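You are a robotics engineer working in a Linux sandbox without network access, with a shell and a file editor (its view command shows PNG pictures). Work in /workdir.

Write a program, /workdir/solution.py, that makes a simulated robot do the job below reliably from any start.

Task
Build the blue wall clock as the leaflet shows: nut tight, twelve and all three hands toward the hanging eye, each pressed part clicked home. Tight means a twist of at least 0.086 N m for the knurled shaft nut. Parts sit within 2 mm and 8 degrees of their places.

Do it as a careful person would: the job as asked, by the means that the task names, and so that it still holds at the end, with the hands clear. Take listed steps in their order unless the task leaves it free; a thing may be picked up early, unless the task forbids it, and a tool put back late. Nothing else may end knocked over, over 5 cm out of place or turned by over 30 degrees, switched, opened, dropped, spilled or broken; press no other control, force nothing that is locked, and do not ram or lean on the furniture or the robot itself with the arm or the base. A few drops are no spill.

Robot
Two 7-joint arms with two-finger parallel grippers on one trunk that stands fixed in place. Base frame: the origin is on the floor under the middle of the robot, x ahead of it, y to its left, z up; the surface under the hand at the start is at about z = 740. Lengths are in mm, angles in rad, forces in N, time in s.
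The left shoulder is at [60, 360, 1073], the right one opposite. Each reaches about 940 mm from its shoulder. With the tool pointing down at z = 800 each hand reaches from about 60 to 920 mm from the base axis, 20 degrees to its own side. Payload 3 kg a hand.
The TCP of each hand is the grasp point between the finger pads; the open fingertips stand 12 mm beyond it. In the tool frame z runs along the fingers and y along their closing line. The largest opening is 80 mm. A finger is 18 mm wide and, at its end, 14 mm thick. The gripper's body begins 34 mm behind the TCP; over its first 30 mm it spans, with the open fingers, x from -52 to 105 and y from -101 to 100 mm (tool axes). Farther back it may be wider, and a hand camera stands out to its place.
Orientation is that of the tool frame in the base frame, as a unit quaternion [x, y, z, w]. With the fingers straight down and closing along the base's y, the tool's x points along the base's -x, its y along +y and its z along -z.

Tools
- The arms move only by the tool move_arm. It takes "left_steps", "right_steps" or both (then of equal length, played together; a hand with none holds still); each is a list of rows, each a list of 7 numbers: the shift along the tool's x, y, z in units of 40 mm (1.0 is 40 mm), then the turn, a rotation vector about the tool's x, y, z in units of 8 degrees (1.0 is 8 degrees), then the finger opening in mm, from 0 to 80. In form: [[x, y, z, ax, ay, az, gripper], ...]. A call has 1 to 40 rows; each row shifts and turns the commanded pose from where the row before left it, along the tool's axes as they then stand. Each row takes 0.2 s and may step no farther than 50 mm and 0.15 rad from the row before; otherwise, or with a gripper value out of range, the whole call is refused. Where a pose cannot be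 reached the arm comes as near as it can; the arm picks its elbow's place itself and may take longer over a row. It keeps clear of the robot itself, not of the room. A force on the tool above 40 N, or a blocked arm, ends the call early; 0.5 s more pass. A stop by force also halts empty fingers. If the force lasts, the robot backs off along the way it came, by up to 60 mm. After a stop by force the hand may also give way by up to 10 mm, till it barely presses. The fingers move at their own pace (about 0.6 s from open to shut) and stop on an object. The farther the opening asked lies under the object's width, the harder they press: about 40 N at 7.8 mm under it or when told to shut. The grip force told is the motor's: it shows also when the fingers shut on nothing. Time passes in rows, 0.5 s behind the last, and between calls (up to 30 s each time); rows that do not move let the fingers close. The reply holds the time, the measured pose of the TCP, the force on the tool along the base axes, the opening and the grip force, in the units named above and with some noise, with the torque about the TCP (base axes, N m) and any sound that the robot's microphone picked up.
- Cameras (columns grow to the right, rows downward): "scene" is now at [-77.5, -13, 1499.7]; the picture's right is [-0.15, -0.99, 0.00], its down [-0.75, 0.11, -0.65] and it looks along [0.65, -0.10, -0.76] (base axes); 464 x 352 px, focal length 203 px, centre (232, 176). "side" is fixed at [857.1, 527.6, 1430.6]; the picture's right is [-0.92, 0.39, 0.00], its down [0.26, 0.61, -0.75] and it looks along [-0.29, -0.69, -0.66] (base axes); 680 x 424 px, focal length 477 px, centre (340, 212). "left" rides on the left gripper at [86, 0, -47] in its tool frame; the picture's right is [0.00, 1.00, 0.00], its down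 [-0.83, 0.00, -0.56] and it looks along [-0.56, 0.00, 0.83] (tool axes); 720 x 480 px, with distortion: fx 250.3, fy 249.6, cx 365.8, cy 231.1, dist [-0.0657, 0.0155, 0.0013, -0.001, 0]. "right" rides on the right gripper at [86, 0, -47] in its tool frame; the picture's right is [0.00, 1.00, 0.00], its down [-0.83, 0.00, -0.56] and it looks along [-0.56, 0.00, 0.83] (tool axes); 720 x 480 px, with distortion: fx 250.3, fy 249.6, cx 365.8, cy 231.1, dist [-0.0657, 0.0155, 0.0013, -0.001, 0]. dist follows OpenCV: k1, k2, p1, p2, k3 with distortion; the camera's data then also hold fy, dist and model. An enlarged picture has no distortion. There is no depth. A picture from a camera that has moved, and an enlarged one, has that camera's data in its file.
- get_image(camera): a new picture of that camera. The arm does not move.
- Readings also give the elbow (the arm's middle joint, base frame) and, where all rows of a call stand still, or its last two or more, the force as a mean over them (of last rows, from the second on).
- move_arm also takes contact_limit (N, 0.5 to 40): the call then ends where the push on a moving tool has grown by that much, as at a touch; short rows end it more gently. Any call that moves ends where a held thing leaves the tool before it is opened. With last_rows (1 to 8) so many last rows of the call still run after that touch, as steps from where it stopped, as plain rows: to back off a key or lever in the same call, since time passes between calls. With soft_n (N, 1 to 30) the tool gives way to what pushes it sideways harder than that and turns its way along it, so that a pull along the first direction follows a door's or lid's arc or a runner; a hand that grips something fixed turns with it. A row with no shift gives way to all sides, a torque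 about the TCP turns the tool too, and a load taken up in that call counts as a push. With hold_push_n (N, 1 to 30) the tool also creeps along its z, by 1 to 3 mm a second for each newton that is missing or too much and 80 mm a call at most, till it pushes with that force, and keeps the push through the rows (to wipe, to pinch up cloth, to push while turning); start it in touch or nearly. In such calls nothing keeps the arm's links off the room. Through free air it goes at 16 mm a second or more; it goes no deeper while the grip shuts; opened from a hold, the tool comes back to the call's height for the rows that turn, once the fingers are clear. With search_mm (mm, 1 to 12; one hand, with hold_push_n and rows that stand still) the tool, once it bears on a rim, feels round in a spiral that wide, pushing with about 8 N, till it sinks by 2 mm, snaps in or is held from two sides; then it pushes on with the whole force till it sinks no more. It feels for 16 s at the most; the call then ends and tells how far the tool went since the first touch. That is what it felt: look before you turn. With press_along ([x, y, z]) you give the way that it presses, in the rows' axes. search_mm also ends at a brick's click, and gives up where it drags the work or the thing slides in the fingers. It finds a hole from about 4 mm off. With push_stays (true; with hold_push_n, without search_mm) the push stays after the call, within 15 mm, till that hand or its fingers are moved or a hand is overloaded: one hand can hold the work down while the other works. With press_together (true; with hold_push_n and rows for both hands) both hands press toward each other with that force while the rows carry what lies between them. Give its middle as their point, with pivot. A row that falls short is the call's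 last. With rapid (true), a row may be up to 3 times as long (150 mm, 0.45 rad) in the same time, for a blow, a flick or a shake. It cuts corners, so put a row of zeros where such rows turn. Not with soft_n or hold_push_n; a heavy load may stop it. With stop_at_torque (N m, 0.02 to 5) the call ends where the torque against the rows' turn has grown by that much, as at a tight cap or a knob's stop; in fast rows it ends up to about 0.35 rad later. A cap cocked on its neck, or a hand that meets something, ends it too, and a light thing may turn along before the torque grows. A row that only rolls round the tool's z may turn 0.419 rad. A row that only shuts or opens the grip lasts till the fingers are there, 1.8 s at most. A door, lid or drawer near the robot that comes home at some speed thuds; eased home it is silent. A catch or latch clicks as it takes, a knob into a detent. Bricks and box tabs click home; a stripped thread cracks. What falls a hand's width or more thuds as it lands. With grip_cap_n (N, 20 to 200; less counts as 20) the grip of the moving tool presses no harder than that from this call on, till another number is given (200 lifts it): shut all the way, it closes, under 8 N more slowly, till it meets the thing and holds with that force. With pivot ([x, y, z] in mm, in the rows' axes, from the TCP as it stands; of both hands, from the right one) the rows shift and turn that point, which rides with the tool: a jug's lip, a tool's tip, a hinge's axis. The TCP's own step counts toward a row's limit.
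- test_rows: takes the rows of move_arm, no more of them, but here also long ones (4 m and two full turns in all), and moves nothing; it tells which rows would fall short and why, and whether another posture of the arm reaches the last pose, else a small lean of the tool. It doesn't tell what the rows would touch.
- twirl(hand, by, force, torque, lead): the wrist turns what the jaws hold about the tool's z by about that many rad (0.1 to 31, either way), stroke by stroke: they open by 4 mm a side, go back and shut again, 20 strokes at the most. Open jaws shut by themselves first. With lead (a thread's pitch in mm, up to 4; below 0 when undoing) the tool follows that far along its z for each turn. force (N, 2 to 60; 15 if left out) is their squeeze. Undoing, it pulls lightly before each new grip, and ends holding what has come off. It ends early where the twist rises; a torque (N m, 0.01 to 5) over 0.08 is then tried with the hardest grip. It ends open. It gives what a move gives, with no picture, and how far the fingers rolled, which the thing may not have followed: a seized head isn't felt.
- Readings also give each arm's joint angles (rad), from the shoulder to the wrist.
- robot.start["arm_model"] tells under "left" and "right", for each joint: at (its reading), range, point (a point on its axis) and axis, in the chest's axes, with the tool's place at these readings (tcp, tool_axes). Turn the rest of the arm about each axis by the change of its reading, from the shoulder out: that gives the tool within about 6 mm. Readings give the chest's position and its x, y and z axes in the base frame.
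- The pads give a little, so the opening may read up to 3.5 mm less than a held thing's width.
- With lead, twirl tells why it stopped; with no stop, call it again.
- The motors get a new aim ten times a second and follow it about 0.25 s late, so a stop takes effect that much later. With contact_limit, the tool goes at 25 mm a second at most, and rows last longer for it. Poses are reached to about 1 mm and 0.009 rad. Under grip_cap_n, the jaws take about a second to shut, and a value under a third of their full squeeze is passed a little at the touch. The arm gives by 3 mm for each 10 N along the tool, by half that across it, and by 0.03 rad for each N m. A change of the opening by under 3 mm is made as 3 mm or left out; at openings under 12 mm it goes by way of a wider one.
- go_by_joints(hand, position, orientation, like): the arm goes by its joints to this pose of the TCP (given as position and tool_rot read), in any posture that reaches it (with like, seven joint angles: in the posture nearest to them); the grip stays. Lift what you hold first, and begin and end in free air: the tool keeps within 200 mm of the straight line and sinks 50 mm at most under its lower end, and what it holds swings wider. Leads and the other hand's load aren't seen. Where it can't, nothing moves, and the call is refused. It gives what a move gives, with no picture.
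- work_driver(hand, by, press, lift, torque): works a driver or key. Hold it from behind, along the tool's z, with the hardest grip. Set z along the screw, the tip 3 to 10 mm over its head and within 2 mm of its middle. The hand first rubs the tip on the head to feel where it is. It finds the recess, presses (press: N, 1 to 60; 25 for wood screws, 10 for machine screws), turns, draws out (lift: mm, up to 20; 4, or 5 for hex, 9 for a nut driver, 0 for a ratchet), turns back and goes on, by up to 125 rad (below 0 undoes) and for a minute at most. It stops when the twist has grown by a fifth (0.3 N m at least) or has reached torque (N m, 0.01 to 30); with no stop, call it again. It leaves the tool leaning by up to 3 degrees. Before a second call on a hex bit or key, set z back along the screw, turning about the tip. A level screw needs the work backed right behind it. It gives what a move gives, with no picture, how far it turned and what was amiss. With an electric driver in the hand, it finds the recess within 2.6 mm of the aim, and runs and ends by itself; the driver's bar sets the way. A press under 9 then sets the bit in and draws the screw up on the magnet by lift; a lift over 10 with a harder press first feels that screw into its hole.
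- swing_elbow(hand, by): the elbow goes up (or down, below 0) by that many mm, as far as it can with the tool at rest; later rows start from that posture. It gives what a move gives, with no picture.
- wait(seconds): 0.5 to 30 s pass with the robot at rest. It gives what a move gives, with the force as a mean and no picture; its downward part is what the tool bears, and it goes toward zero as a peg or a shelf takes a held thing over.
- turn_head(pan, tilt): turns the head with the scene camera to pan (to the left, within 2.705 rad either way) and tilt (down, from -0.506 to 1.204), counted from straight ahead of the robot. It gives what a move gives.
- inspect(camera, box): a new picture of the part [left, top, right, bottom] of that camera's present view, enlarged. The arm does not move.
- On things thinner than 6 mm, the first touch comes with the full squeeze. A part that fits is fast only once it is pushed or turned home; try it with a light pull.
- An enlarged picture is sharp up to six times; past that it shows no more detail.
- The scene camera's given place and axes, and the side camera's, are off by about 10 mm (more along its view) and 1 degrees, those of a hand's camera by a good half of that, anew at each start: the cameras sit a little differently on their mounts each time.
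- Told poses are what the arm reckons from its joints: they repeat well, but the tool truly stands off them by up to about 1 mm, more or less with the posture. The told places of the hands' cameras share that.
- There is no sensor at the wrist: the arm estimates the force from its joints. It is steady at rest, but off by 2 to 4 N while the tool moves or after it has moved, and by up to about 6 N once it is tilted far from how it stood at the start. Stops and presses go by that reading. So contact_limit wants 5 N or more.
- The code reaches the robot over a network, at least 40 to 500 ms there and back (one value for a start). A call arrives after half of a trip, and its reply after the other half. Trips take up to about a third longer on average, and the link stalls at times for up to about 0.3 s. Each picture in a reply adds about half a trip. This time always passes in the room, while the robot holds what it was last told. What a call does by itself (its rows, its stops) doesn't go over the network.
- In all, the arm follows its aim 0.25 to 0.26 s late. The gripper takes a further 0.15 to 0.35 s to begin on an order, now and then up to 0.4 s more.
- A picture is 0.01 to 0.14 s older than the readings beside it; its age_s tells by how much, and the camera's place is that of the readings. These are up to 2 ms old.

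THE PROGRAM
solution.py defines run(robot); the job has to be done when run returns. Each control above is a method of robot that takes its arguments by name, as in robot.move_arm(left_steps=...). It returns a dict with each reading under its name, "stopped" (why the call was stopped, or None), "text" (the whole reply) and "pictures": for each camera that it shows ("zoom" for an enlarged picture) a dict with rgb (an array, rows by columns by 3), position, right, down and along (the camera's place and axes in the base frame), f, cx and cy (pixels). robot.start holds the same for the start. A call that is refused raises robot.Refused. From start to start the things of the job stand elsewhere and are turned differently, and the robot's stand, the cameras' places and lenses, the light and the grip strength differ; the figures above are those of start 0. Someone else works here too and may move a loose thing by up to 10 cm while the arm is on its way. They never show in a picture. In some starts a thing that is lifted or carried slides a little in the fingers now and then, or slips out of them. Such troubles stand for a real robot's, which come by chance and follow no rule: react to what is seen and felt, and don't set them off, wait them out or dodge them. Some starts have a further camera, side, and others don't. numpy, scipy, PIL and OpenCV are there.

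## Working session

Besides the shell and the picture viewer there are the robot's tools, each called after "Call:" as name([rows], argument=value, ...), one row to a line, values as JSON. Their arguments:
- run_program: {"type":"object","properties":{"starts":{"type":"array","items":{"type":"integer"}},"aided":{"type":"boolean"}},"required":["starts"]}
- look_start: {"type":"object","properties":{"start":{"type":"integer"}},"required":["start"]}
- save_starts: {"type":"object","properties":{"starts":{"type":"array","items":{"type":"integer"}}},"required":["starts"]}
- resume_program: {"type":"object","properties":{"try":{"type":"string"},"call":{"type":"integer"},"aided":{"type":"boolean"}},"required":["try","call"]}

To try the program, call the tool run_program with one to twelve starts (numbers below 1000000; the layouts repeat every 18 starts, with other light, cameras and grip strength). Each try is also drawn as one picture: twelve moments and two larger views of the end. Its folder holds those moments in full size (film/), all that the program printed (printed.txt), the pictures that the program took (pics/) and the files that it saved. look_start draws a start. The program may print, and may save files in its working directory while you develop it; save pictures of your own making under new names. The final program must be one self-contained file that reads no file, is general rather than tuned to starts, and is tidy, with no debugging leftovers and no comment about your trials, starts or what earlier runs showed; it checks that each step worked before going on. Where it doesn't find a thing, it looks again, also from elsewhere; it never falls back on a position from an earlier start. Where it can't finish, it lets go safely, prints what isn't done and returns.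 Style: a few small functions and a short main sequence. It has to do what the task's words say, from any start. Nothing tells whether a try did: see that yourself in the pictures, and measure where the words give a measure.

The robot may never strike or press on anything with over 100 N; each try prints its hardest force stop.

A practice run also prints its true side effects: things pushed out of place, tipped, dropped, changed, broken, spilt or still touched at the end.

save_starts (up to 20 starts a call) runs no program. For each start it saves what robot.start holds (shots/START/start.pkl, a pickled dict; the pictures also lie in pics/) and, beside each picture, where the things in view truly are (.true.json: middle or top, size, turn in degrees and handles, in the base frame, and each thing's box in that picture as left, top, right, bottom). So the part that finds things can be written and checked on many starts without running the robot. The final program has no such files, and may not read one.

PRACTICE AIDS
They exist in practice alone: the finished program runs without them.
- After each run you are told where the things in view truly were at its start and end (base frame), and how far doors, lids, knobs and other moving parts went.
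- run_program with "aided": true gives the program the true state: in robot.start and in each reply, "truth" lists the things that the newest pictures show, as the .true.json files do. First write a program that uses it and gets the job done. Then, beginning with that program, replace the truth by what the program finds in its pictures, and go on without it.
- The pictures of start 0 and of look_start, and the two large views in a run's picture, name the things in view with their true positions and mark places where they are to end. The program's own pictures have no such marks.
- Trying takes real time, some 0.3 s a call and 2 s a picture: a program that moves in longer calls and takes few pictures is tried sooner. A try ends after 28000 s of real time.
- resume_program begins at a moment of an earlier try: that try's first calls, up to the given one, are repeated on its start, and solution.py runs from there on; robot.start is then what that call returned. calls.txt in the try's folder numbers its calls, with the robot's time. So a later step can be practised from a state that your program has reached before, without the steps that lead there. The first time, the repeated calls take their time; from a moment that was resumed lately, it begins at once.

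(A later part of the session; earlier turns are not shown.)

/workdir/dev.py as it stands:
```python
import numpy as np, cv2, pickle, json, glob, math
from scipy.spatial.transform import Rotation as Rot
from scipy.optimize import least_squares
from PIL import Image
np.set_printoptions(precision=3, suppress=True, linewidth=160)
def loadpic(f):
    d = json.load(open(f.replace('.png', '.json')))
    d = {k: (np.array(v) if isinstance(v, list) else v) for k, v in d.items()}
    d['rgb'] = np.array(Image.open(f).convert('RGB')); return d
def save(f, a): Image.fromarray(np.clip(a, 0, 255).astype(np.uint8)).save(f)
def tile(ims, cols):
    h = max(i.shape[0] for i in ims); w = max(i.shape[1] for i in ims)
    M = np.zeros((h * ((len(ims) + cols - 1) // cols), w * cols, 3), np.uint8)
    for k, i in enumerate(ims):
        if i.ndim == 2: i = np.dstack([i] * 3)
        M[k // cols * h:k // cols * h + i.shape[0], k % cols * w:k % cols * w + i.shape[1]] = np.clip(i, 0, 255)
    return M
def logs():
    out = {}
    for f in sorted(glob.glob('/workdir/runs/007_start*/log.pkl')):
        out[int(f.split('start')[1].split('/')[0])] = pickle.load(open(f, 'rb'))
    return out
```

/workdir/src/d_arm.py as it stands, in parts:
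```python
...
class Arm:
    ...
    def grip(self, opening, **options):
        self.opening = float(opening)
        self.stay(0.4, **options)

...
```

```bash
cd /workdir && cat src/b_vision.py src/c_models.py
```

```text
# ---------------------------------------------------------------- edge models and their fit
# A model is an array with a row for each point of an edge: place, tangent, and the colour that
# the left of the tangent has more of than the right (ANY: unknown).

ANY = (0.0, 0.0, 0.0)
LIGHT = (0.58, 0.58, 0.58)
DARK = (-0.58, -0.58, -0.58)
PALE = (0.2, 0.5, 0.85)
RED = (0.75, -0.45, -0.45)
GREEN = (-0.7, 0.7, 0.0)
GOLD = (0.7, 0.45, -0.55)


def line(a, b, colour=ANY, gap=1.0):
    a, b = np.array(a, float), np.array(b, float)
    n = max(2, round(norm(b - a) / gap))
    places = a + np.outer(np.linspace(0.12, 0.88, n), b - a)
    return np.c_[places, np.tile([*(b - a) / norm(b - a), *colour], (n, 1))]


def outline(corners, z, colour=ANY, gap=1.0):
    """A level polygon, its corners counter-clockwise; the colour is that of its inside."""
    pairs = zip(corners, [*corners[1:], corners[0]])
    return np.vstack([line((*a, z), (*b, z), colour, gap) for a, b in pairs])


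def circle(radius, z, colour=ANY, n=40, at=(0, 0), middle=0.0, span=360.0):
    """A level circle, or an arc about the direction middle; the colour is that of its inside."""
    a = np.radians(middle + span * ((np.arange(n) + 0.5) / n - 0.5))
    c, s = np.cos(a), np.sin(a)
    return np.c_[at[0] + radius * c, at[1] + radius * s, np.full(n, z), -s, c, np.zeros(n),
                 np.tile(colour, (n, 1))]


def bearing(eye, at=(0, 0)):
    return math.degrees(math.atan2(eye[1] - at[1], eye[0] - at[0]))


def disc(radius, bottom, top, eye, colour, n=16):
    """The outline of an upright cylinder as seen from the eye."""
    return np.vstack([circle(radius, top, colour, n, middle=bearing(eye) + 180, span=165),
                      circle(radius, bottom, colour, n, middle=bearing(eye), span=165)])


def mirrored(edges):
    """The edges and their image across the y axis."""
    return np.vstack([edges, edges * [-1, 1, 1, 1, -1, -1, 1, 1, 1]])


def placed(m, edges):
    return np.c_[carry(m, edges[:, :3]), edges[:, 3:6] @ m[:3, :3].T, edges[:, 6:]]


class View:
    """A picture without distortion and the pose of the camera that took it."""

    def __init__(self, picture, camera, tool=None, opening=0.0):
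        self.rgb = cv2.GaussianBlur(picture['rgb'].astype(np.float32), (0, 0), 0.7)
        self.f = picture['f']
        self.centre = np.array([picture['cx'], picture['cy']]) - 0.5
        self.camera = camera
        self.eye = camera[:3, 3]
        self.tool, self.opening = tool, opening

    def pixels(self, points):
        q = (np.asarray(points, float) - self.eye) @ self.camera[:3, :3]
        return self.centre + self.f * q[..., :2] / np.maximum(q[..., 2:], 1.0)

    def scale(self, point):
        """Pixels to the mm at a point."""
        return self.f / max(20.0, (point - self.eye) @ self.camera[:3, 2])

    def shows(self, uv, margin=3):
        size = np.array(self.rgb.shape[1::-1])
        return ((uv > margin) & (uv < size - 1 - margin)).all(-1)

    def clear(self, points):
        """Which of the points the fingers do not hide."""
        if self.tool is None:
            return np.ones(len(points), bool)
        eye, points = carry(inv(self.tool), self.eye), carry(inv(self.tool), points)
        hidden = np.zeros(len(points), bool)
        for x in (9, 3, -3, -9):
            share = (x - eye[0]) / np.minimum(points[:, 0] - eye[0], -1e-3)
            _, y, z = (eye + share[:, None] * (points - eye)).T
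            beside = np.abs(y) - self.opening / 2
            hidden |= (share < 1.01) & (z < 12.5) & (beside > -0.4) & (beside < 15.5 + (-6 - z).clip(0) * 0.8)
        return ~hidden

    def sample(self, uv, image=None):
        flat = uv.reshape(len(uv), -1, 2).astype(np.float32)
        image = self.rgb if image is None else image
        values = cv2.remap(image, flat, None, cv2.INTER_LINEAR, borderMode=cv2.BORDER_REPLICATE)
        return values.reshape(*uv.shape[:-1], -1)

    def colours(self, points):
        return self.sample(self.pixels(points))

    def edges(self, model, m):
        """The edges of a model at a pose that the picture can show."""
        edges = placed(m, model(carry(inv(m), self.eye)))
        seen = self.clear(edges[:, :3]) & self.shows(self.pixels(edges[:, :3]))
        return edges[seen] if seen.mean() > 0.2 else edges

    def project(self, edges):
        """Pixels of the edge points, and the unit normals to the left of their tangents."""
        uv = self.pixels(edges[..., :3])
        along = self.pixels(edges[..., :3] + 0.05 * edges[..., 3:6]) - uv
        along /= norm(along, axis=-1, keepdims=True) + 1e-9
        return uv, along[..., ::-1] * [1, -1]

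    def edge_offsets(self, edges, reach):
        """For each edge point: pixels to the picture's edge along its normal, and its strength."""
        uv, normal = self.project(edges)
        steps = np.arange(-math.ceil(reach) - 2, math.ceil(reach) + 3)
        across = uv[:, None] + steps[:, None] * normal[:, None]
        along = normal[:, None, ::-1] * [1, -1]
        profile = sum(self.sample(across + k * along) for k in (-2, 0, 2)) / 3
        rise = contrast(profile[:, 2:] - profile[:, :-2], edges[:, None, 6:])
        before, peak, after = rise[:, :-2], rise[:, 1:-1], rise[:, 2:]
        merit = np.sqrt(peak.clip(0)) * np.exp(-0.7 * (steps[2:-2] / reach) ** 2)
        pick = np.arange(len(uv)), (merit * (peak >= before) * (peak >= after)).argmax(1)
        before, peak, after = before[pick], peak[pick], after[pick]
        fraction = 0.5 * (after - before) / np.maximum(2 * peak - before - after, 1e-3)
        strength = ((peak - 3) / 7).clip(0, 1) * (peak >= before) * (peak >= after) * self.shows(uv)
        return steps[2:-2][pick[1]] + fraction.clip(-1, 1), strength, uv, normal

    def scan(self, model, poses, step):
        """How well a model's edges lie on the picture's at each of many poses, a step apart."""
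        blur = max(1.0, 0.45 * step * self.scale(poses[len(poses) // 2][:3, 3]))
        soft = cv2.GaussianBlur(self.rgb, (0, 0), blur) * blur * 2.5
        dv, du = np.gradient(soft, axis=(0, 1))
        scores = []
        for _, group in itertools.groupby(poses, key=lambda m: m[:3, :3].round(3).tobytes()):
            group = np.array(list(group))
            middle = group[len(group) // 2]
            edges = self.edges(model, middle)
            edges = edges[::1 + len(edges) // 160]
            normal = self.project(edges)[1]
            uv = self.pixels(edges[:, :3] + (group[:, None, :3, 3] - middle[:3, 3]))
            rise = contrast(self.sample(uv, du) * normal[:, :1] + self.sample(uv, dv) * normal[:, 1:], edges[:, 6:])
            scores.append((rise / (np.abs(rise) + 25) * self.shows(uv)).mean(1))
        return np.concatenate(scores)


def contrast(change, colour):
    return np.where(colour.any(-1), (change * colour).sum(-1), 0.8 * norm(change, axis=-1))


def fit(sights, start, slack, reach=2.0):
    """Moves a pose till the models lie on the edges of their views; sights are (view, model).

    A model is a function of the camera's place in the part's frame. slack is how far the pose
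    may be expected to move: x, y, z, and the turns about these. Returns the pose and the share
    of the edge points that the pictures bear out.
    """
    m, moved = start.copy(), np.zeros(6)
    prior = np.diag(1 / (np.r_[slack[:3], np.radians(slack[3:])] + 1e-5) ** 2)
    for shrink in (1, 1, 0.6, 0.6, 0.35, 0.35, 0.2, 0, 0, 0):
        rows, errors, weights, agree = [], [], [], []
        for view, model in sights:
            edges = view.edges(model, m)
            scale = view.scale(edges[:, :3].mean(0))
            width = max(3.0, reach * shrink * scale)
            offset, strength, uv, normal = view.edge_offsets(edges, width)
            slope = np.stack([((view.pixels(edges[:, :3] + d) - uv) * normal).sum(1) * 100
                              for d in np.eye(3) / 100], 1)
            rows.append(np.c_[slope, np.cross(edges[:, :3] - m[:3, 3], slope)])
            errors.append(offset)
            weights.append(strength / (1 + (offset / (0.33 * width)) ** 2) ** 2 / (0.33 * width) ** 2)
            agree.append((strength > 0.3) & (np.abs(offset) < max(1.3, 0.12 * scale)))
        rows, errors, weights = np.vstack(rows), np.concatenate(errors), np.concatenate(weights)
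        step = np.linalg.solve(rows.T * weights @ rows + prior, rows.T * weights @ errors - prior @ moved)
        moved += step
        m[:3, 3] += step[:3]
        m[:3, :3] = Rotation.from_rotvec(step[3:]).as_matrix() @ m[:3, :3]
    return m, np.concatenate(agree).mean()


def locate(view, model, guess, within, slack, turns=(0,), step=1.0):
    """Searches for a model within so many mm along x, y and z of a guess, turned by these angles."""
    axes = [np.arange(-round(w / step), round(w / step) + 1) * step for w in within]
    shifts = np.array(list(itertools.product(*axes)))
    poses = np.repeat([guess @ pose(yaw=turn) for turn in turns], len(shifts), 0)
    poses[:, :3, 3] += np.tile(shifts, (len(turns), 1))
    tried = []
    for m in poses[np.argsort(-view.scan(model, poses, step))[:200]]:
        if all(norm(m[:3, 3] - t[:3, 3]) > 2.1 * step or norm(m[:3, :3] - t[:3, :3]) > 0.4 for t in tried):
            tried.append(m)
    return max((fit([(view, model)], m, slack, 1.5 * step) for m in tried[:4]), key=lambda found: found[1])



# ---------------------------------------------------------------- the things' shapes

def fingers(opening):
    """The edges of both fingers, in the tool's frame."""
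    one = placed(pose(y=opening / 2), np.vstack([
        line((8.95, 9.43, -6), (8.75, 9.5, 9.6), DARK), line((9.2, 14.18, -6), (8.7, 14.3, 9.6), LIGHT, 2),
        line((6.9, 9, 10.83), (5.85, 0.5, 11.38), DARK), line((-8.7, 8.03, -6.37), (9, 8.03, -6.37), DARK, 1.2),
        line((-8.7, 0, -5.86), (-8.7, 8, -6.06), DARK), line((8.3, 23.58, -18), (9.8, 15.18, -6), DARK, 2)]))
    return lambda eye: np.vstack([one, one * [1, -1, 1, -1, 1, -1, 1, 1, 1]])


def block(left, right, front, back, bottom, top, eye, colour, gap):
    """The outline of an upright box: the foot of each side that faces the eye, else its top."""
    corners = [(left, front), (right, front), (right, back), (left, back), (left, front)]
    faces = eye[1] < front, eye[0] > right, eye[1] > back, eye[0] < left
    return np.vstack([line((*a, bottom if seen else top), (*b, bottom if seen else top), colour, gap)
                      for a, b, seen in zip(corners, corners[1:], faces)])


def behind_wall(edges, eye, radius, top):
    """Leaves out the edges that a round wall hides."""
    share = ((top - edges[:, 2:3]) / (eye[2] - edges[:, 2:3])).clip(0, 1)
    return edges[norm(edges[:, :2] + share * (eye[:2] - edges[:, :2]), axis=1) < radius - 0.5]


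def case_outside(eye):
    return np.vstack([circle(67.9, 23, ANY, 30, middle=bearing(eye) + 180, span=200),
                      circle(10.9, 21.5, GOLD, 20, (0, 85.5), 90, 240)])


def case_edges(eye):
    ribs = [(-31.6, -28.6, -27, 27), (28.6, 31.6, -27, 27), (-27, 27, -31.6, -28.6), (-27, -9, 28.6, 31.6),
            (9, 27, 28.6, 31.6)]
    inside = np.vstack([mirrored(circle(2.13, 22, DARK, 8, (38.1, 38.15))),
                        *(block(*rib, 5.7, 11.9, eye, LIGHT, 5) for rib in ribs)])
    return np.vstack([case_outside(eye), circle(62.2, 23, DARK, 40), behind_wall(inside, eye, 62.2, 23)])


def movement_edges(eye):
    arm = [(3.98, 0.91), (0.91, 0.91), (0.91, 3.98)]
    plus = [(20.83 + x * c - y * s, -3.81 + x * s + y * c) for c, s in ((1, 0), (0, 1), (-1, 0), (0, -1))
            for x, y in arm]
    return np.vstack([
        outline(plus, 17.5, LIGHT), outline([(-24.48, -4.49), (-18.61, -4.49), (-18.61, -1.69), (-24.48, -1.69)], 17.5, LIGHT, 0.7),
        line((-7, 16.68, 17.5), (-1, 16.68, 17.5), LIGHT), line((1, 16.68, 17.5), (7, 16.68, 17.5), LIGHT),
        line((-2.46, 20, 17.5), (-2.46, 26, 17.5), LIGHT), line((-4.44, 24, 17.5), (-4.44, 20, 17.5), LIGHT),
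        circle(4, 17.5, GOLD, 10, middle=bearing(eye), span=160),
        outline([(-27.8, -10.85), (27.8, -10.85), (27.8, 27.8), (-27.8, 27.8)], 17.5, ANY, 6)])


def battery_edges(eye):
    """Its x axis runs toward the yellow plus end."""
    near = math.atan2(eye[2], eye[1])
    half = math.acos(min(1.0, 7.1 / math.hypot(eye[1], eye[2])))
    side = lambda x, a: (x, 7.1 * math.cos(near + a), 7.1 * math.sin(near + a))
    ring = lambda x, colour, seen=True: placed(pose(x, yaw=90, roll=90), circle(
        7.0, 0, colour, 10, middle=math.degrees(near) + (0 if seen else 180), span=120))
    flanks = [line(side(b, -half), side(a, -half), colour, 2) for a, b, colour in ((-24, 11, GREEN), (11, 24, GOLD))]
    flanks += [line(side(a, half), side(b, half), colour, 2) for a, b, colour in ((-24, 11, GREEN), (11, 24, GOLD))]
    return np.vstack([*flanks, ring(11, (0.9, 0.4, -0.1)), ring(-25, ANY, eye[0] > -25), ring(24.3, ANY, eye[0] < 24.3)])


def rubber_edges(eye):
    return np.vstack([disc(11, 0, 1.7, eye, RED), circle(4.55, 1.7, tuple(-np.array(RED)), 10, middle=bearing(eye), span=140)])


def brass_edges(eye):
    return np.vstack([disc(9.95, 0, 0.6, eye, ANY), circle(4.6, 0.6, ANY, 10, middle=bearing(eye), span=140)])


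def nut_edges(eye):
    return np.vstack([circle(8.6, 5.5, ANY, 16, middle=bearing(eye) + 180, span=150), circle(4.3, 5.5, ANY, 20)])


def dial_edges(eye):
    """Its origin lies in the face."""
    tick = outline([(-1.08, 49.33), (1.08, 49.33), (1.08, 57.13), (-1.08, 57.13)], 0, LIGHT, 2)
    ring = np.vstack([circle(5.15, 0, LIGHT, 8, (0, 51.08), -90, 220), circle(1.8, 0, DARK, 6, (0, 51.08))])
    marks = [placed(pose(yaw=30 * hour), tick if hour % 3 else ring) for hour in range(12)]
    for x, y in ((18.7, 32), (-2.8, 37), (-21.5, 32.3), (-15.7, 32.3), (-35, 18.7)):
        marks += [line((x + 0.8, y - 2.5, 0), (x + 0.8, y + 2.5, 0), LIGHT, 1.2),
                  line((x - 0.8, y + 1.5, 0), (x - 0.8, y - 2.5, 0), LIGHT, 1.2)]
    return np.vstack([behind_wall(np.vstack(marks), eye, 63.7, 20.25), circle(62.1, 20.25, DARK, 24),
                      circle(63.7, 20.25, ANY, 12, middle=bearing(eye) + 180, span=160)])


def stud_edges(eye):
    """Its origin lies in its top."""
    near = bearing(eye)
    return np.vstack([circle(5.45, -5.8, ANY, 12, middle=near, span=160), circle(4.25, 0, ANY, 10, middle=near, span=140),
                      circle(5.45, -1.5, ANY, 16, middle=near + 180, span=180)])


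def hand_edges(radius, height, bore, blade, colour):
    """A hand with its hub's foot at the origin; blade is the right half of its outline."""
    half = np.vstack([line((*a, 0.8), (*b, 0.8), colour, 3) for a, b in zip(blade, blade[1:])])
    hole = circle(bore, height, ANY, 12 if bore else 0)
    return lambda eye: np.vstack([disc(radius, 0, height, eye, colour), hole, mirrored(half)])


short_edges = hand_edges(6.05, 2.75, 2.8, [(2.82, 9), (4.08, 25.1), (0, 35.1)], PALE)
long_edges = hand_edges(5.34, 2.8, 1.92, [(2.08, 9), (3.14, 37.5), (0, 52.6)], PALE)
sweep_edges = hand_edges(4.35, 3.5, 0, [(0.74, 9), (1.14, 38.2), (0, 56.8)], RED)


def bezel_edges(eye):
    lugs = np.vstack([block(a, b, -3.5, 3.5, 1.5, 13.8, eye, GOLD, 2) for a, b in ((-82.7, -68), (68, 82.7))])
    return np.vstack([circle(67.6, 12.5, GOLD, 48), circle(59.46, 13, tuple(-np.array(GOLD)), 48),
                      lugs[np.abs(lugs[:, 0]) > 69]])
```

```bash
cd /workdir && cat xh.py x4.py mx.sh mk.sh mock.py lg.sh ov.py
```

```text
def true_pose(robot, name, dy=0, dz=0, k=0):
    t = [t for t in robot.start['truth'] if t['name'] == name][k]
    return pose(*t['centre'][:2], t['foot_top_z'][0], t['yaw']) @ pose(y=dy, z=dz)
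FLIP = pose(pitch=180)
def see(A, model, guess, radius, tag, within=(3, 3, 0), slack=(2, 2, 1.5, 0, 0, 2), turns=(0,), more=(), at=(0,0,0)):
    v = A.look(carry(guess, at), radius)
    m, q = locate(v, model, guess, within, slack, turns)
    if more: m, q = fit([(u, model) for u in (v, *more)], m, slack, 1)
    say(tag, ps(m), q, 'in hand', ps(inv(A.tool @ FLIP) @ m)); show(v, model, m, tag)
    return m, v
def pick(A, model, m, G, width, radius, tag, slack=(2, 2, 1.5, 0, 0, 2), cap=200, at=(0,0,0), over=25):
    """G: tool in the part's frame"""
    say('==== pick', tag)
    A.opening = width
    A.travel(raised(m @ G, over + 45) @ pose(x=-50)); m, v1 = see(A, model, m, radius, tag + '1', slack=slack, at=at)
    A.move(raised(m @ G, over)); m, v2 = see(A, model, m, radius, tag + '2', more=[v1], slack=slack, at=at, within=(1, 1, 0))
    A.settle(raised(m @ G, 0)); A.grip(0, grip_cap_n=cap); A.stay(.6)
    m, v = see(A, model, m, radius, tag + '3', slack=(2, 2, .05, *slack[3:]), at=at, within=(1, 1, 0))
    g = inv(A.tool) @ m
    A.move(raised(A.aim, 6), step=3); A.move(raised(A.aim, 40))
    m, v = see(A, model, A.tool @ g, radius, tag + '4', slack=(2, 2, .05, 2, 2, slack[5]), at=at, within=(1, 1, 0))
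    return inv(A.tool) @ m
def upright(m): return tool_down(m[:3, 3], yaw_of(m))
def bring(A, grasp, target, dz):
    goal = raised(target, dz) @ inv(grasp)
    if lean_of(goal) < 1.5:
        goal = upright(goal); goal = pose(*(raised(target, dz)[:3, 3] - (goal @ grasp)[:3, 3])) @ goal
    return goal
def off(A, grasp, target, tag=''): say('   offset', tag, ps(inv(target) @ A.tool @ grasp))
def lower(A, grasp, target, dz, to=-1.5, pushes=(), limit=6):
    A.settle(bring(A, grasp, target, dz), grasp[:3, 3]); off(A, grasp, target, 'above')
    A.move(raised(A.aim, to - dz), step=1, contact_limit=limit); off(A, grasp, target, 'touch')
    for n in pushes:
        A.stay(1, hold_push_n=n); off(A, grasp, target, n); A.aim = A.tool.copy()
        if 'heard' in A.reply['text']: break
def leave(A, gap=5, up=40):
    A.grip(A.width + 2 + gap); A.move(raised(A.aim, up), step=20)
def start(robot):
    A = Arm(robot, 'left'); R = Arm(robot, 'right')
    R.move(tool_down((450, -450, 1000), 0))
    say('cal', A.calibrate(), ps(inv(CAMERA) @ A.mount))
    return A
def keep(A, **kw): pickle.dump(dict(kw, mount=A.mount, opening=A.opening), open('state.pkl', 'wb'))
def resume(robot, run, layout):
    import os
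    S = pickle.load(open(f'/workdir/runs/{run}/state.pkl', 'rb'))
    robot.start = dict(robot.wait(seconds=.5), pictures=pickle.load(open(f'/workdir/shots/{layout}/start.pkl', 'rb'))['pictures'], truth=S['truth'])
    A = Arm(robot, 'left'); A.mount = S['mount']; A.opening = S['opening']
    return A, S
def leave(A, gap=5, up=45):
    A.grip(A.width + 2 + gap); A.move(raised(A.aim, up), step=25); A.aim = tool_down(A.tool[:3, 3], yaw_of(A.tool))
def feel(A, grasp, target, dz, n, search=2, secs=1):
    A.settle(bring(A, grasp, target, dz), grasp[:3, 3]); off(A, grasp, target, 'above')
    A.stay(secs, hold_push_n=n, search_mm=search); off(A, grasp, target, 'felt'); A.aim = A.tool.copy()
ROUND = (2, 2, 1.5, 0, 0, 0)
def pick(A, model, m, G, width, radius, tag, slack=(2, 2, 1.5, 0, 0, 2), cap=200, at=(0,0,0), over=25):
    say('==== pick', tag)
    A.opening = width
    A.travel(raised(m @ G, over + 25) @ pose(x=-60)); m, v1 = see(A, model, m, radius, tag + '1', slack=slack, at=at)
    A.move(raised(m @ G, over - 8)); m, v2 = see(A, model, m, radius, tag + '2', more=[v1], slack=slack, at=at, within=(1, 1, 0))
    A.settle(raised(m @ G, 0)); A.grip(0, grip_cap_n=cap); A.stay(.6)
    m, v = see(A, model, m, radius, tag + '3', slack=(2, 2, .05, *slack[3:]), at=at, within=(1, 1, 0))
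    g = inv(A.tool) @ m
    A.move(raised(A.aim, 8), step=3); A.move(raised(A.aim, 40))
    m, v = see(A, model, A.tool @ g, radius, tag + '4', slack=(2, 2, .05, 0, 0, slack[5]), at=at, within=(1, 1, 0))
    return inv(A.tool) @ m
def dial_from(A, dial, tag, yaw=90, z=110, x=-20):
    A.travel(raised(dial @ pose(yaw=yaw) @ FLIP, z) @ pose(x=x))
    return see(A, dial_edges, dial, 75, tag, slack=(2, 2, 2, 0, 0, 2))[0]
def tr(A, name):
    rep = A.robot.get_image(camera=A.side)
    say('TRUTH', [(t['name'][:12], t['centre'], t['yaw'], t['tilt'], t['foot_top_z']) for t in rep.get('truth', []) if any(n in t['name'] for n in name.split())])
def press(A, grasp, target, levels=(8, 15, 25, 35, 40)):
    """plain rows down, force by force"""
    for n in levels:
        more = n - A.force[2]
        if more < 2: continue
        A.move(raised(A.aim, -more * .3 - (1 if n < 40 else 4)), step=1.5 if n < 40 else 2); off(A, grasp, target, n)
        if 'snap' in A.reply['text'] or 'click' in A.reply['text']: return True
def unload(A):
    A.move(raised(A.aim, max(0, A.force[2] - 2) * .3), step=4)
def run(robot):
    A, S = resume(robot, '011_start12', 12)
    dial = level(S['dial']); g = S['g']; tr(A, 'nut brass')
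    for k in range(2):
        A.read(robot.twirl(hand='left', by=25, lead=.75, torque=0.13)); off(A, g, dial, 'twirl'); say(A.reply['left_moment']); tr(A, 'nut brass case')
        if 'rolled: 2' not in A.reply['text']: break
    A.aim = A.tool.copy(); A.opening = 28; see(A, nut_edges, A.tool @ g, 20, 'nut6', slack=ROUND); leave(A, 0)
    dial = dial_from(A, dial, 'dialD'); 
    dial = see(A, dial_edges, dial, 75, 'dialD', within=(8, 8, 0), turns=range(-40, 20, 3))[0]
    keep(A, dial=dial, truth=S['truth'])
    studs = [t for t in S['truth'] if t['name'] == 'hour stud']
    for k, (hour, yaw, dx) in enumerate(((0, 0, -4.5), (180, 0, 4.5), (90, -90, 4.5), (-90, -90, -4.5))):
        s = pose(*studs[k]['centre'][:2], 767)
        g = pick(A, stud_edges, s, pose(dx, 0, 7) @ FLIP, 22, 14, f'stud{k}', slack=ROUND)
        seat = lambda: dial @ pose(yaw=hour) @ pose(0, 51.05, 6, 90 - hour + yaw)
        dial = dial_from(A, dial, f'dialE{k}', 90 + yaw, 70, -30)
        A.travel(bring(A, g, seat(), 30), 810); A.move(bring(A, g, seat(), 12))
        dial, v = see(A, dial_edges, dial, 60, f'dialF{k}', within=(1, 1, 0))
        if k % 2 == 0: lower(A, g, seat(), 7.5, to=0, limit=8)
        else: feel(A, g, seat(), 7.5, 8)
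        press(A, g, seat()); unload(A); leave(A, 2)
        s, v = see(A, stud_edges, seat(), 20, f'stud{k}5', slack=ROUND); say('stud in seat', ps(inv(seat()) @ s))
    tr(A, 'stud dial')
    keep(A, dial=dial, truth=S['truth'])
#!/bin/bash
cd /workdir; cat src/[a-f]_*.py src/z_debug.py "$@" > solution.py; python3 -m py_compile solution.py
#!/bin/bash
cat "$@" > /workdir/solution.py
import pickle,sys,os,runpy,json,glob,numpy as np
from scipy.spatial.transform import Rotation as R
class Robot:
    class Refused(Exception): pass
    def __init__(s,k):
        s.start=pickle.load(open(f'/workdir/shots/{k}/start.pkl','rb')); s.r={a:b for a,b in s.start.items() if a!='pictures'}
        T={}
        for f in glob.glob(f'/workdir/shots/{k}/pics/*.true.json'):
            for t in json.load(open(f))['things']: T[t['name'],tuple(t['centre'])]=t
        s.start['truth']=list(T.values()); s.r.update(text='',stopped=None)
    def move_arm(s,**kw):
        for h in('left','right'):
            rows=kw.get(h+'_steps',[]); assert len(rows)<=40
            for row in rows:
                json.dumps(row); assert np.linalg.norm(row[:3])<=1.25 and np.linalg.norm(row[3:6])*8<=8.6 and 0<=row[6]<=80,row
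                q=R.from_quat(s.r[h+'_tool_rot']); s.r[h+'_position']=np.array(s.r[h+'_position'])+q.apply(np.array(row[:3])*40)
                s.r[h+'_tool_rot']=(q*R.from_rotvec(np.radians(np.array(row[3:6])*8))).as_quat(); s.r[h+'_gripper_width']=row[6]
        return dict(s.r)
    def twirl(s,**kw): return dict(s.r)
    wait=test_rows=get_image=twirl
    def inspect(s,camera,box):
        a=R.from_quat(s.r[camera+'_tool_rot']).as_matrix()@R.from_euler('zxy',[90,0,-34.27],degrees=True).as_matrix()
        return dict(pictures=dict(zoom=dict(rgb=np.random.randint(0,9,(48,72,3),np.uint8),f=50,cx=36,cy=24,right=a[:,0],down=a[:,1],along=a[:,2])))
os.makedirs('/tmp/mock',exist_ok=True); os.chdir('/tmp/mock')
runpy.run_path('/workdir/solution.py')['run'](Robot(int(sys.argv[1]))); print('mock ok')
#!/bin/bash
# compact log: hides plain moves
sed -E 's/stops so far: [0-9]+, the hardest at [0-9]+ N//; s/ q7 [-0-9.]+//; s/\(the readings are from after the stop\)//; s/; the commanded pose is now the measured one//; s/ +/ /g' runs/$1/log.txt | awk '/^ t[0-9]/{ if ($0 ~ /heard|stopp|reach|\] [a-z]+ [a-z]/ ) {print; last=""} else last=$0; next} /offset|^tip/{ if(last!="") {split(last,a,"w"); $0=$0" w"a[2]}; last=""} {print}' | cut -c1-${2:-220}
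import sys,glob
from dev import *
run=sys.argv[1]; cols=int(sys.argv[2]); sc=float(sys.argv[3]); fs=[]
for p in sys.argv[4:]: fs+=sorted(glob.glob(f'runs/{run}/{p}'))
save('/tmp/a.png',tile([cv2.resize(np.array(Image.open(f).convert('RGB')),None,fx=sc,fy=sc,interpolation=cv2.INTER_AREA) for f in fs],cols))
```

```bash
cd /workdir && sed -i 's/self.opening = float(opening)$/self.opening = min(80.0, float(opening))/' src/d_arm.py && ./mx.sh xh.py x4.py && python3 mock.py 12 2>&1 | tail -5
```

```text
mock ok
```

Call:
resume_program(try="011_start12", call=159, aided=true)

```text
start 12: the program ran to its end; ended at 590 s after 131 calls; force stops 2, the hardest at 40 N; side effects: none; picture: runs/012_start12/film.png
truly, at the start (base frame, mm): wooden clock case middle [607.0, 100.0, 751.0], turned -76.0 degrees; rubber shaft washer middle [418.0, 298.0, 760.0], turned -88.0 degrees; blue dial pan middle [610.0, 314.0, 760.0], turned -72.0 degrees; brass shaft washer middle [421.0, 243.0, 760.0], turned -88.0 degrees; quartz clock movement middle [412.0, 58.0, 759.0], turned -92.0 degrees; clock battery middle [374.0, 274.0, 756.0], turned 109.0 degrees; knurled shaft nut middle [423.0, 189.0, 762.0], turned -88.0 degrees; hour stud middle [392.0, -21.0, 761.0], turned -90.0 degrees; hour stud middle [348.0, -21.0, 761.0], turned -90.0 degrees; hour stud middle [392.0, -65.0, 761.0], turned -90.0 degrees; hour stud middle [348.0, -65.0, 761.0], turned -90.0 degrees; short clock hand middle [362.0, -118.0, 760.0], turned -90.0 degrees; long clock hand middle [371.0, -173.0, 760.0], turned -90.0 degrees; sweep hand middle [367.0, -228.0, 761.0], turned -90.0 degrees; glazed clock bezel middle [522.0, -114.0, 747.0], turned -94.0 degrees; dial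 rest middle [610.0, 314.0, 746.0], turned -72.0 degrees
truly, at the end (base frame, mm): wooden clock case middle [605.0, 94.0, 751.0], turned -108.0 degrees; blue dial pan middle [592.0, 98.0, 772.0], turned -107.0 degrees; brass shaft washer middle [591.0, 98.0, 766.0], turned -109.0 degrees; quartz clock movement middle [597.0, 96.0, 764.0], turned -108.0 degrees; knurled shaft nut middle [592.0, 98.0, 770.0], turned 30.0 degrees; hour stud middle [640.0, 83.0, 767.0], turned -167.0 degrees; hour stud middle [543.0, 113.0, 766.0], turned -117.0 degrees; hour stud middle [607.0, 146.0, 767.0], turned -149.0 degrees; hour stud middle [577.0, 49.0, 766.0], turned 164.0 degrees; short clock hand middle [362.0, -117.0, 760.0], turned -90.0 degrees; long clock hand middle [370.0, -172.0, 760.0], turned -90.0 degrees; sweep hand middle [367.0, -227.0, 761.0], turned -90.0 degrees; glazed clock bezel middle [522.0, -114.0, 747.0], turned -94.0 degrees; knurled pillar nut middle [535.0, -523.0, 827.0], turned -90.0 degrees; damaged dark wheel middle [470.0, -420.0, 787.0], turned -90.0 degrees; train bridge middle [535.0, -610.0, 818.0], turned -90.0 degrees
```

```bash
cd /workdir && ./lg.sh 012_start12 330
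```

```text
TRUTH [('brass shaft ', [590.0, 98.0, 766.0], -81.0, 0, [766.0, 767.0]), ('knurled shaf', [589.0, 98.0, 772.0], -77.0, 0, [769.0, 774.0]), ('knurled pill', [535.0, -523.0, 827.0], -90.0, 0, [821.0, 834.0])]
 offset twirl [-4.49 -3.27 0.81 | 95.6 -1.2 0.6] w27.7/0 g0 F [-1.2 -0.8 0.7] | fingers rolled: 17.104 | strokes: 6
[0.01, 0.0, -0.38]
TRUTH [('wooden clock', [601.0, 96.0, 751.0], -108.0, 0, [740.0, 763.0]), ('brass shaft ', [587.0, 100.0, 766.0], -110.0, 0, [766.0, 767.0]), ('knurled shaf', [588.0, 100.0, 770.0], 21.0, 0, [767.0, 772.0]), ('knurled pill', [535.0, -523.0, 827.0], -90.0, 0, [821.0, 834.0])]
nut6 [587.18 100.28 767.34 | 20.5 -1.2 0.6] 0.69 in hand [-0.52 -0.01 -12.36 | -90.1 -0.1 0.2]
dialD [587.47 100.37 765.69 | -75.2 -0.0 -0.0] 0.31 in hand [-23.28 2.16 -110.61 | -90.3 -0.5 -0.8]
dialD [587.53 100.28 765.71 | -108.2 -0.0 0.0] 1.0 in hand [-23.25 2.06 -110.59 | -123.4 -0.9 -0.4]
==== pick stud0
stud01 [391.05 -21.03 768.21 | -0.0 -0.0 -0.0] 0.55 in hand [-56.88 0.15 -51.08 | -0.3 0.9 -0.7]
stud02 [389.52 -20.75 768.51 | -0.0 -0.0 -0.0] 0.39 in hand [2.50 -0.40 -19.13 | -0.4 0.9 -0.7]
stud03 [389.61 -21.13 768.51 | -0.0 -0.0 0.0] 0.42 in hand [4.59 -0.25 -6.96 | -0.3 0.9 -0.7]
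stud04 [389.01 -21.77 816.22 | 0.0 -0.1 0.1] 0.38 in hand [4.80 -0.39 -6.96 | -0.3 0.8 -0.6]
dialE0 [587.74 100.35 766.02 | -108.2 -0.0 0.0] 0.99 in hand [-30.10 -1.71 -70.34 | -90.4 -1.1 -0.4]
dialF0 [587.80 100.23 766.40 | -108.2 -0.0 0.0] 0.99 in hand [-46.32 -2.01 -25.83 | -90.5 -1.1 -0.4]
 offset above [0.11 0.16 7.27 | 0.2 0.3 0.6] w8.9/0 g43 F [-0.8 0. 1.2] 
 t432.8 l [632.50 86.00 784.20 | -17.7 -0.5 1.2] w8.9/0 g43 F [-1.6 0.1 1.9] | stopped in row 8 (left hand): the force on the tool changed by as much as was asked; the commanded pose now lies on the row's line, as far along as the tool got
 offset touch [0.72 0.26 4.87 | 0.2 0.3 0.6]
 offset 8 [0.95 0.21 4.68 | 0.2 0.2 0.5] w8.9/0 g44 F [-3.4 1. 7.3] 
 offset 15 [1.11 0.14 4.50 | 0.1 -0.0 0.6] w8.9/0 g43 F [-3.6 2.2 11.6] 
 offset 25 [3.42 -0.38 3.23 | 0.0 -0.4 0.5] w8.9/0 g43 F [-1.8 -0.4 18.9] 
 offset 35 [4.02 0.15 1.65 | 0.2 -0.6 0.6] w9.3/0 g43 F [-5.2 3.1 28.3] 
 t440.4 l [636.50 85.10 777.70 | -17.8 -1.6 1.1] w9.5/0 g43 F [-2.1 1.1 5.4] | stopped in row 4 (left hand): the force on the tool passed its limit at 40 N 
 offset 40 [4.92 0.62 -1.54 | 0.0 -0.7 0.4]
stud05 [637.83 84.18 772.17 | -18.2 -0.0 -0.0] 0.34 in hand [1.06 -0.64 -50.37 | -0.4 1.5 -1.0]
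stud in seat [1.48 0.38 -0.23 | -0.0 -0.0 -0.0]
==== pick stud1
stud11 [347.03 -20.62 768.90 | 0.0 -0.0 0.0] 0.95 in hand [-66.80 -0.22 -45.30 | -0.1 1.6 -0.7]
stud12 [346.26 -20.30 768.78 | -0.0 -0.0 -0.0] 0.49 in hand [-6.84 -1.16 -13.62 | -0.1 1.7 -0.7]
stud13 [345.51 -20.90 768.78 | -0.0 -0.0 -0.0] 0.44 in hand [-5.10 -0.36 -6.67 | -0.0 1.8 -0.6]
stud14 [343.76 -21.39 817.17 | 0.0 -0.1 0.1] 0.35 in hand [-5.04 -0.26 -6.68 | -0.0 1.7 -0.5]
dialE1 [589.44 99.81 765.54 | -107.7 -0.0 0.0] 0.98 in hand [-30.02 -0.94 -69.33 | -89.4 -1.0 -1.4]
dialF1 [589.60 99.40 766.34 | -107.5 -0.0 0.0] 0.92 in hand [43.54 -1.25 -24.85 | -89.8 -1.4 -3.4]
 offset above [-0.18 -0.32 7.60 | -0.2 -1.7 1.0] w8.9/0 g43 F [-0.2 1. 1.9] 
 t485.7 l [542.90 112.10 780.60 | -16.3 -3.8 1.5] w9.5/0 g43 F [ 0.5 3.1 11. ] the left tool went since the first touch: [-2.7, -1.1, -4.4] | 
 offset felt [-1.88 -2.15 1.26 | 1.3 -2.1 1.0]
 t486.9 l [543.10 112.30 779.90 | -17.3 -3.6 1.4] w9.5/0 g43 F [ 0.7 0.2 10. ] heard: snap | 
 offset 15 [-1.78 -1.83 0.58 | 0.2 -1.9 0.9]
stud15 [543.32 111.99 772.47 | -17.5 -0.0 -0.0] 0.13 in hand [-1.22 -1.37 -49.53 | -0.4 3.3 -1.7]
stud in seat [3.13 -1.93 0.13 | 0.0 0.0 0.0]
==== pick stud2
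stud21 [390.87 -65.07 768.53 | -0.0 -0.0 -0.0] 0.87 in hand [-68.30 -0.68 -43.85 | 0.2 3.7 -0.4]
stud22 [390.36 -64.33 768.21 | -0.0 -0.0 -0.0] 0.38 in hand [-8.23 -0.44 -13.48 | 0.2 3.7 -0.3]
stud23 [389.79 -64.45 768.21 | 0.0 -0.0 -0.0] 0.41 in hand [-5.85 0.29 -6.73 | 0.2 3.7 -0.4]
stud24 [386.27 -64.90 815.91 | -0.2 0.0 0.1] 0.42 in hand [-5.87 0.04 -6.73 | -0.0 3.7 -0.3]
dialE2 [588.66 98.55 765.83 | -105.5 -0.0 0.0] 0.78 in hand [-27.15 -3.95 -73.22 | 1.9 -1.6 -3.3]
dialF2 [588.79 98.09 766.03 | -105.4 -0.0 0.0] 0.69 in hand [44.99 -3.49 -30.36 | 0.1 2.1 -3.5]
 offset above [-0.14 -0.65 7.06 | -0.1 1.7 3.3] w8.9/0 g44 F [-0.3 0.8 1.3] 
 t520.0 l [599.80 141.90 784.20 | -105.7 -2.0 3.5] w8.9/0 g43 F [-0.9 0.8 0.9] | stopped in row 6 (left hand): the force on the tool changed by as much as was asked; the commanded pose now lies on the row's line, as far along as the tool got
 offset touch [0.25 -0.54 5.26 | -0.1 1.7 3.3]
 offset 8 [0.29 -0.32 5.06 | -0.1 1.7 3.3] w8.9/0 g43 F [-2.7 1.6 6.9] 
 offset 15 [0.16 0.48 4.97 | -0.0 1.8 3.3] w8.6/0 g43 F [-4.2 2.8 13.4] 
 offset 25 [0.54 1.02 3.37 | -0.0 1.8 3.5] w9.3/0 g42 F [-5.7 1.9 20.5] 
 offset 35 [0.42 1.42 1.99 | 0.1 2.0 3.7] w9.3/0 g43 F [-6.8 4.1 28.8] 
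 t527.6 l [603.80 141.40 778.40 | -105.5 -1.7 4.2] w9.9/0 g43 F [0.1 0.1 2.5] | stopped in row 4 (left hand): the force on the tool passed its limit at 40 N 
 offset 40 [-0.36 3.50 -0.51 | 0.1 2.0 3.9]
stud25 [598.44 143.64 771.93 | -105.4 -0.0 0.0] 0.13 in hand [-2.12 -8.67 -51.24 | -0.0 1.7 -4.2]
stud in seat [4.57 -2.80 -0.10 | 0.0 0.0 -0.0]
==== pick stud3
stud31 [346.90 -64.98 765.75 | 0.0 0.0 -0.0] 0.32 in hand [-59.52 2.84 -52.64 | 0.2 3.5 2.7]
stud32 [345.57 -63.82 766.31 | 0.0 0.0 -0.0] 0.25 in hand [-0.31 2.83 -17.69 | 0.1 3.5 2.7]
stud33 [348.39 -64.54 766.32 | 0.0 0.0 -0.0] 0.67 in hand [6.84 0.32 -7.61 | 0.2 3.5 2.8]
stud34 [345.21 -61.27 814.62 | -0.0 -0.1 0.1] 0.65 in hand [6.76 0.40 -7.59 | 0.2 3.4 2.9]
dialE3 [588.88 98.69 765.55 | -106.1 -0.0 0.0] 0.85 in hand [-32.91 -4.50 -71.40 | -0.9 1.7 -4.1]
dialF3 [589.06 98.16 766.09 | -106.1 -0.0 -0.0] 0.86 in hand [-47.02 -3.45 -23.35 | 0.3 5.2 -1.4]
 offset above [0.44 0.54 7.77 | -0.4 -1.8 4.3] w8.9/0 g43 F [-2. 0.7 1.6] 
 t579.5 l [577.60 54.90 778.20 | -107.6 -4.9 1.3] w8.9/0 g43 F [-5.7 3.1 10.8] the left tool went since the first touch: [0.8, -0.2, -0.1] | 
 offset felt [1.08 1.32 -0.87 | -1.3 -1.5 4.1]
 offset 15 [1.29 1.44 -0.97 | -0.2 -1.5 4.2] w8.9/0 g43 F [-4.9 4.6 13.4] 
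 offset 25 [1.42 1.69 -1.18 | -0.2 -1.4 4.3] w8.9/0 g43 F [-8.1 6. 22.5] 
 t583.7 l [577.80 54.40 777.40 | -106.7 -4.5 1.2] w8.9/0 g43 F [-10.4 4.9 30.8] heard: snap | 
 offset 35 [1.45 1.77 -1.72 | -0.4 -1.1 4.1]
stud35 [576.73 50.84 773.65 | -106.1 -0.0 -0.0] 0.71 in hand [0.02 -0.39 -43.02 | 0.3 5.0 -1.2]
stud in seat [-2.17 1.24 1.56 | 0.0 -0.0 -0.0]
TRUTH [('blue dial pa', [592.0, 98.0, 772.0], -107.0, 0, [758.0, 786.0]), ('hour stud', [640.0, 83.0, 767.0], -167.0, 0, [762.0, 773.0]), ('hour stud', [543.0, 113.0, 766.0], -117.0, 0, [761.0, 771.0]), ('hour stud', [607.0, 146.0, 767.0], -149.0, 0, [762.0, 773.0]), ('hour stud', [577.0, 49.0, 766.0], 164.0, 0, [761.0, 771.0])]
```

View /workdir/runs/012_start12/film.png

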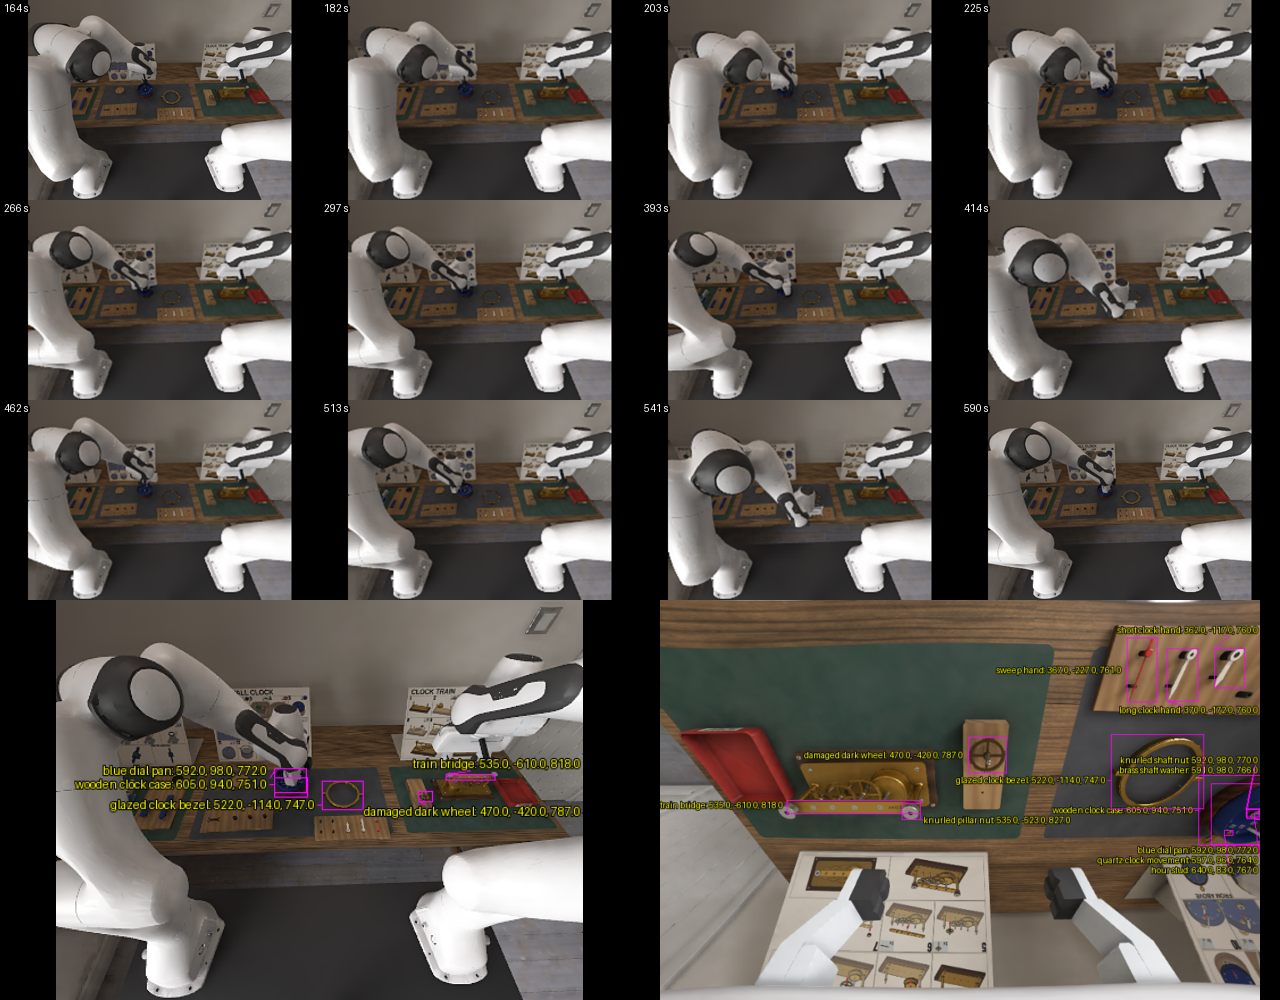

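```bash
cd /workdir && cat runs/012_start12/calls.txt | sed -n 155,170p | cut -c1-300; ls runs/012_start12 | head -80 | tr '\n' ' '; python3 ov.py 012_start12 4 0.45 'o*stud0*' 'o*stud3*' 'o*stud1[12]*'
```

```text
155 297.3 s inspect
156 297.8 s inspect
157 328.1 s twirl
158 328.4 s inspect
159 328.9 s inspect
160 330.4 s wait
161 330.7 s get_image
162 393.1 s twirl
163 393.4 s get_image
164 393.8 s inspect
165 395.8 s move_arm
166 397.0 s move_arm
167 404.8 s move_arm
168 405.1 s inspect
169 405.7 s inspect
170 408.5 s move_arm
calls.txt film film.png log.txt o000_nut6.jpg o001_dialD.jpg o002_dialD.jpg o003_stud01.jpg o004_stud02.jpg o005_stud03.jpg o006_stud04.jpg o007_dialE0.jpg o008_dialF0.jpg o009_stud05.jpg o010_stud11.jpg o011_stud12.jpg o012_stud13.jpg o013_stud14.jpg o014_dialE1.jpg o015_dialF1.jpg o016_stud15.jpg o017_stud21.jpg o018_stud22.jpg o019_stud23.jpg o020_stud24.jpg o021_dialE2.jpg o022_dialF2.jpg o023_stud25.jpg o024_stud31.jpg o025_stud32.jpg o026_stud33.jpg o027_stud34.jpg o028_dialE3.jpg o029_dialF3.jpg o030_stud35.jpg pics printed.txt solution.py state.pkl v000.pkl v001.pkl v002.pkl v003.pkl v004.pkl v005.pkl v006.pkl v007.pkl v008.pkl v009.pkl v010.pkl v011.pkl v012.pkl v013.pkl v014.pkl v015.pkl v016.pkl v017.pkl v018.pkl v019.pkl v020.pkl v021.pkl v022.pkl v023.pkl v024.pkl v025.pkl v026.pkl v027.pkl v028.pkl v029.pkl v030.pkl 
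```

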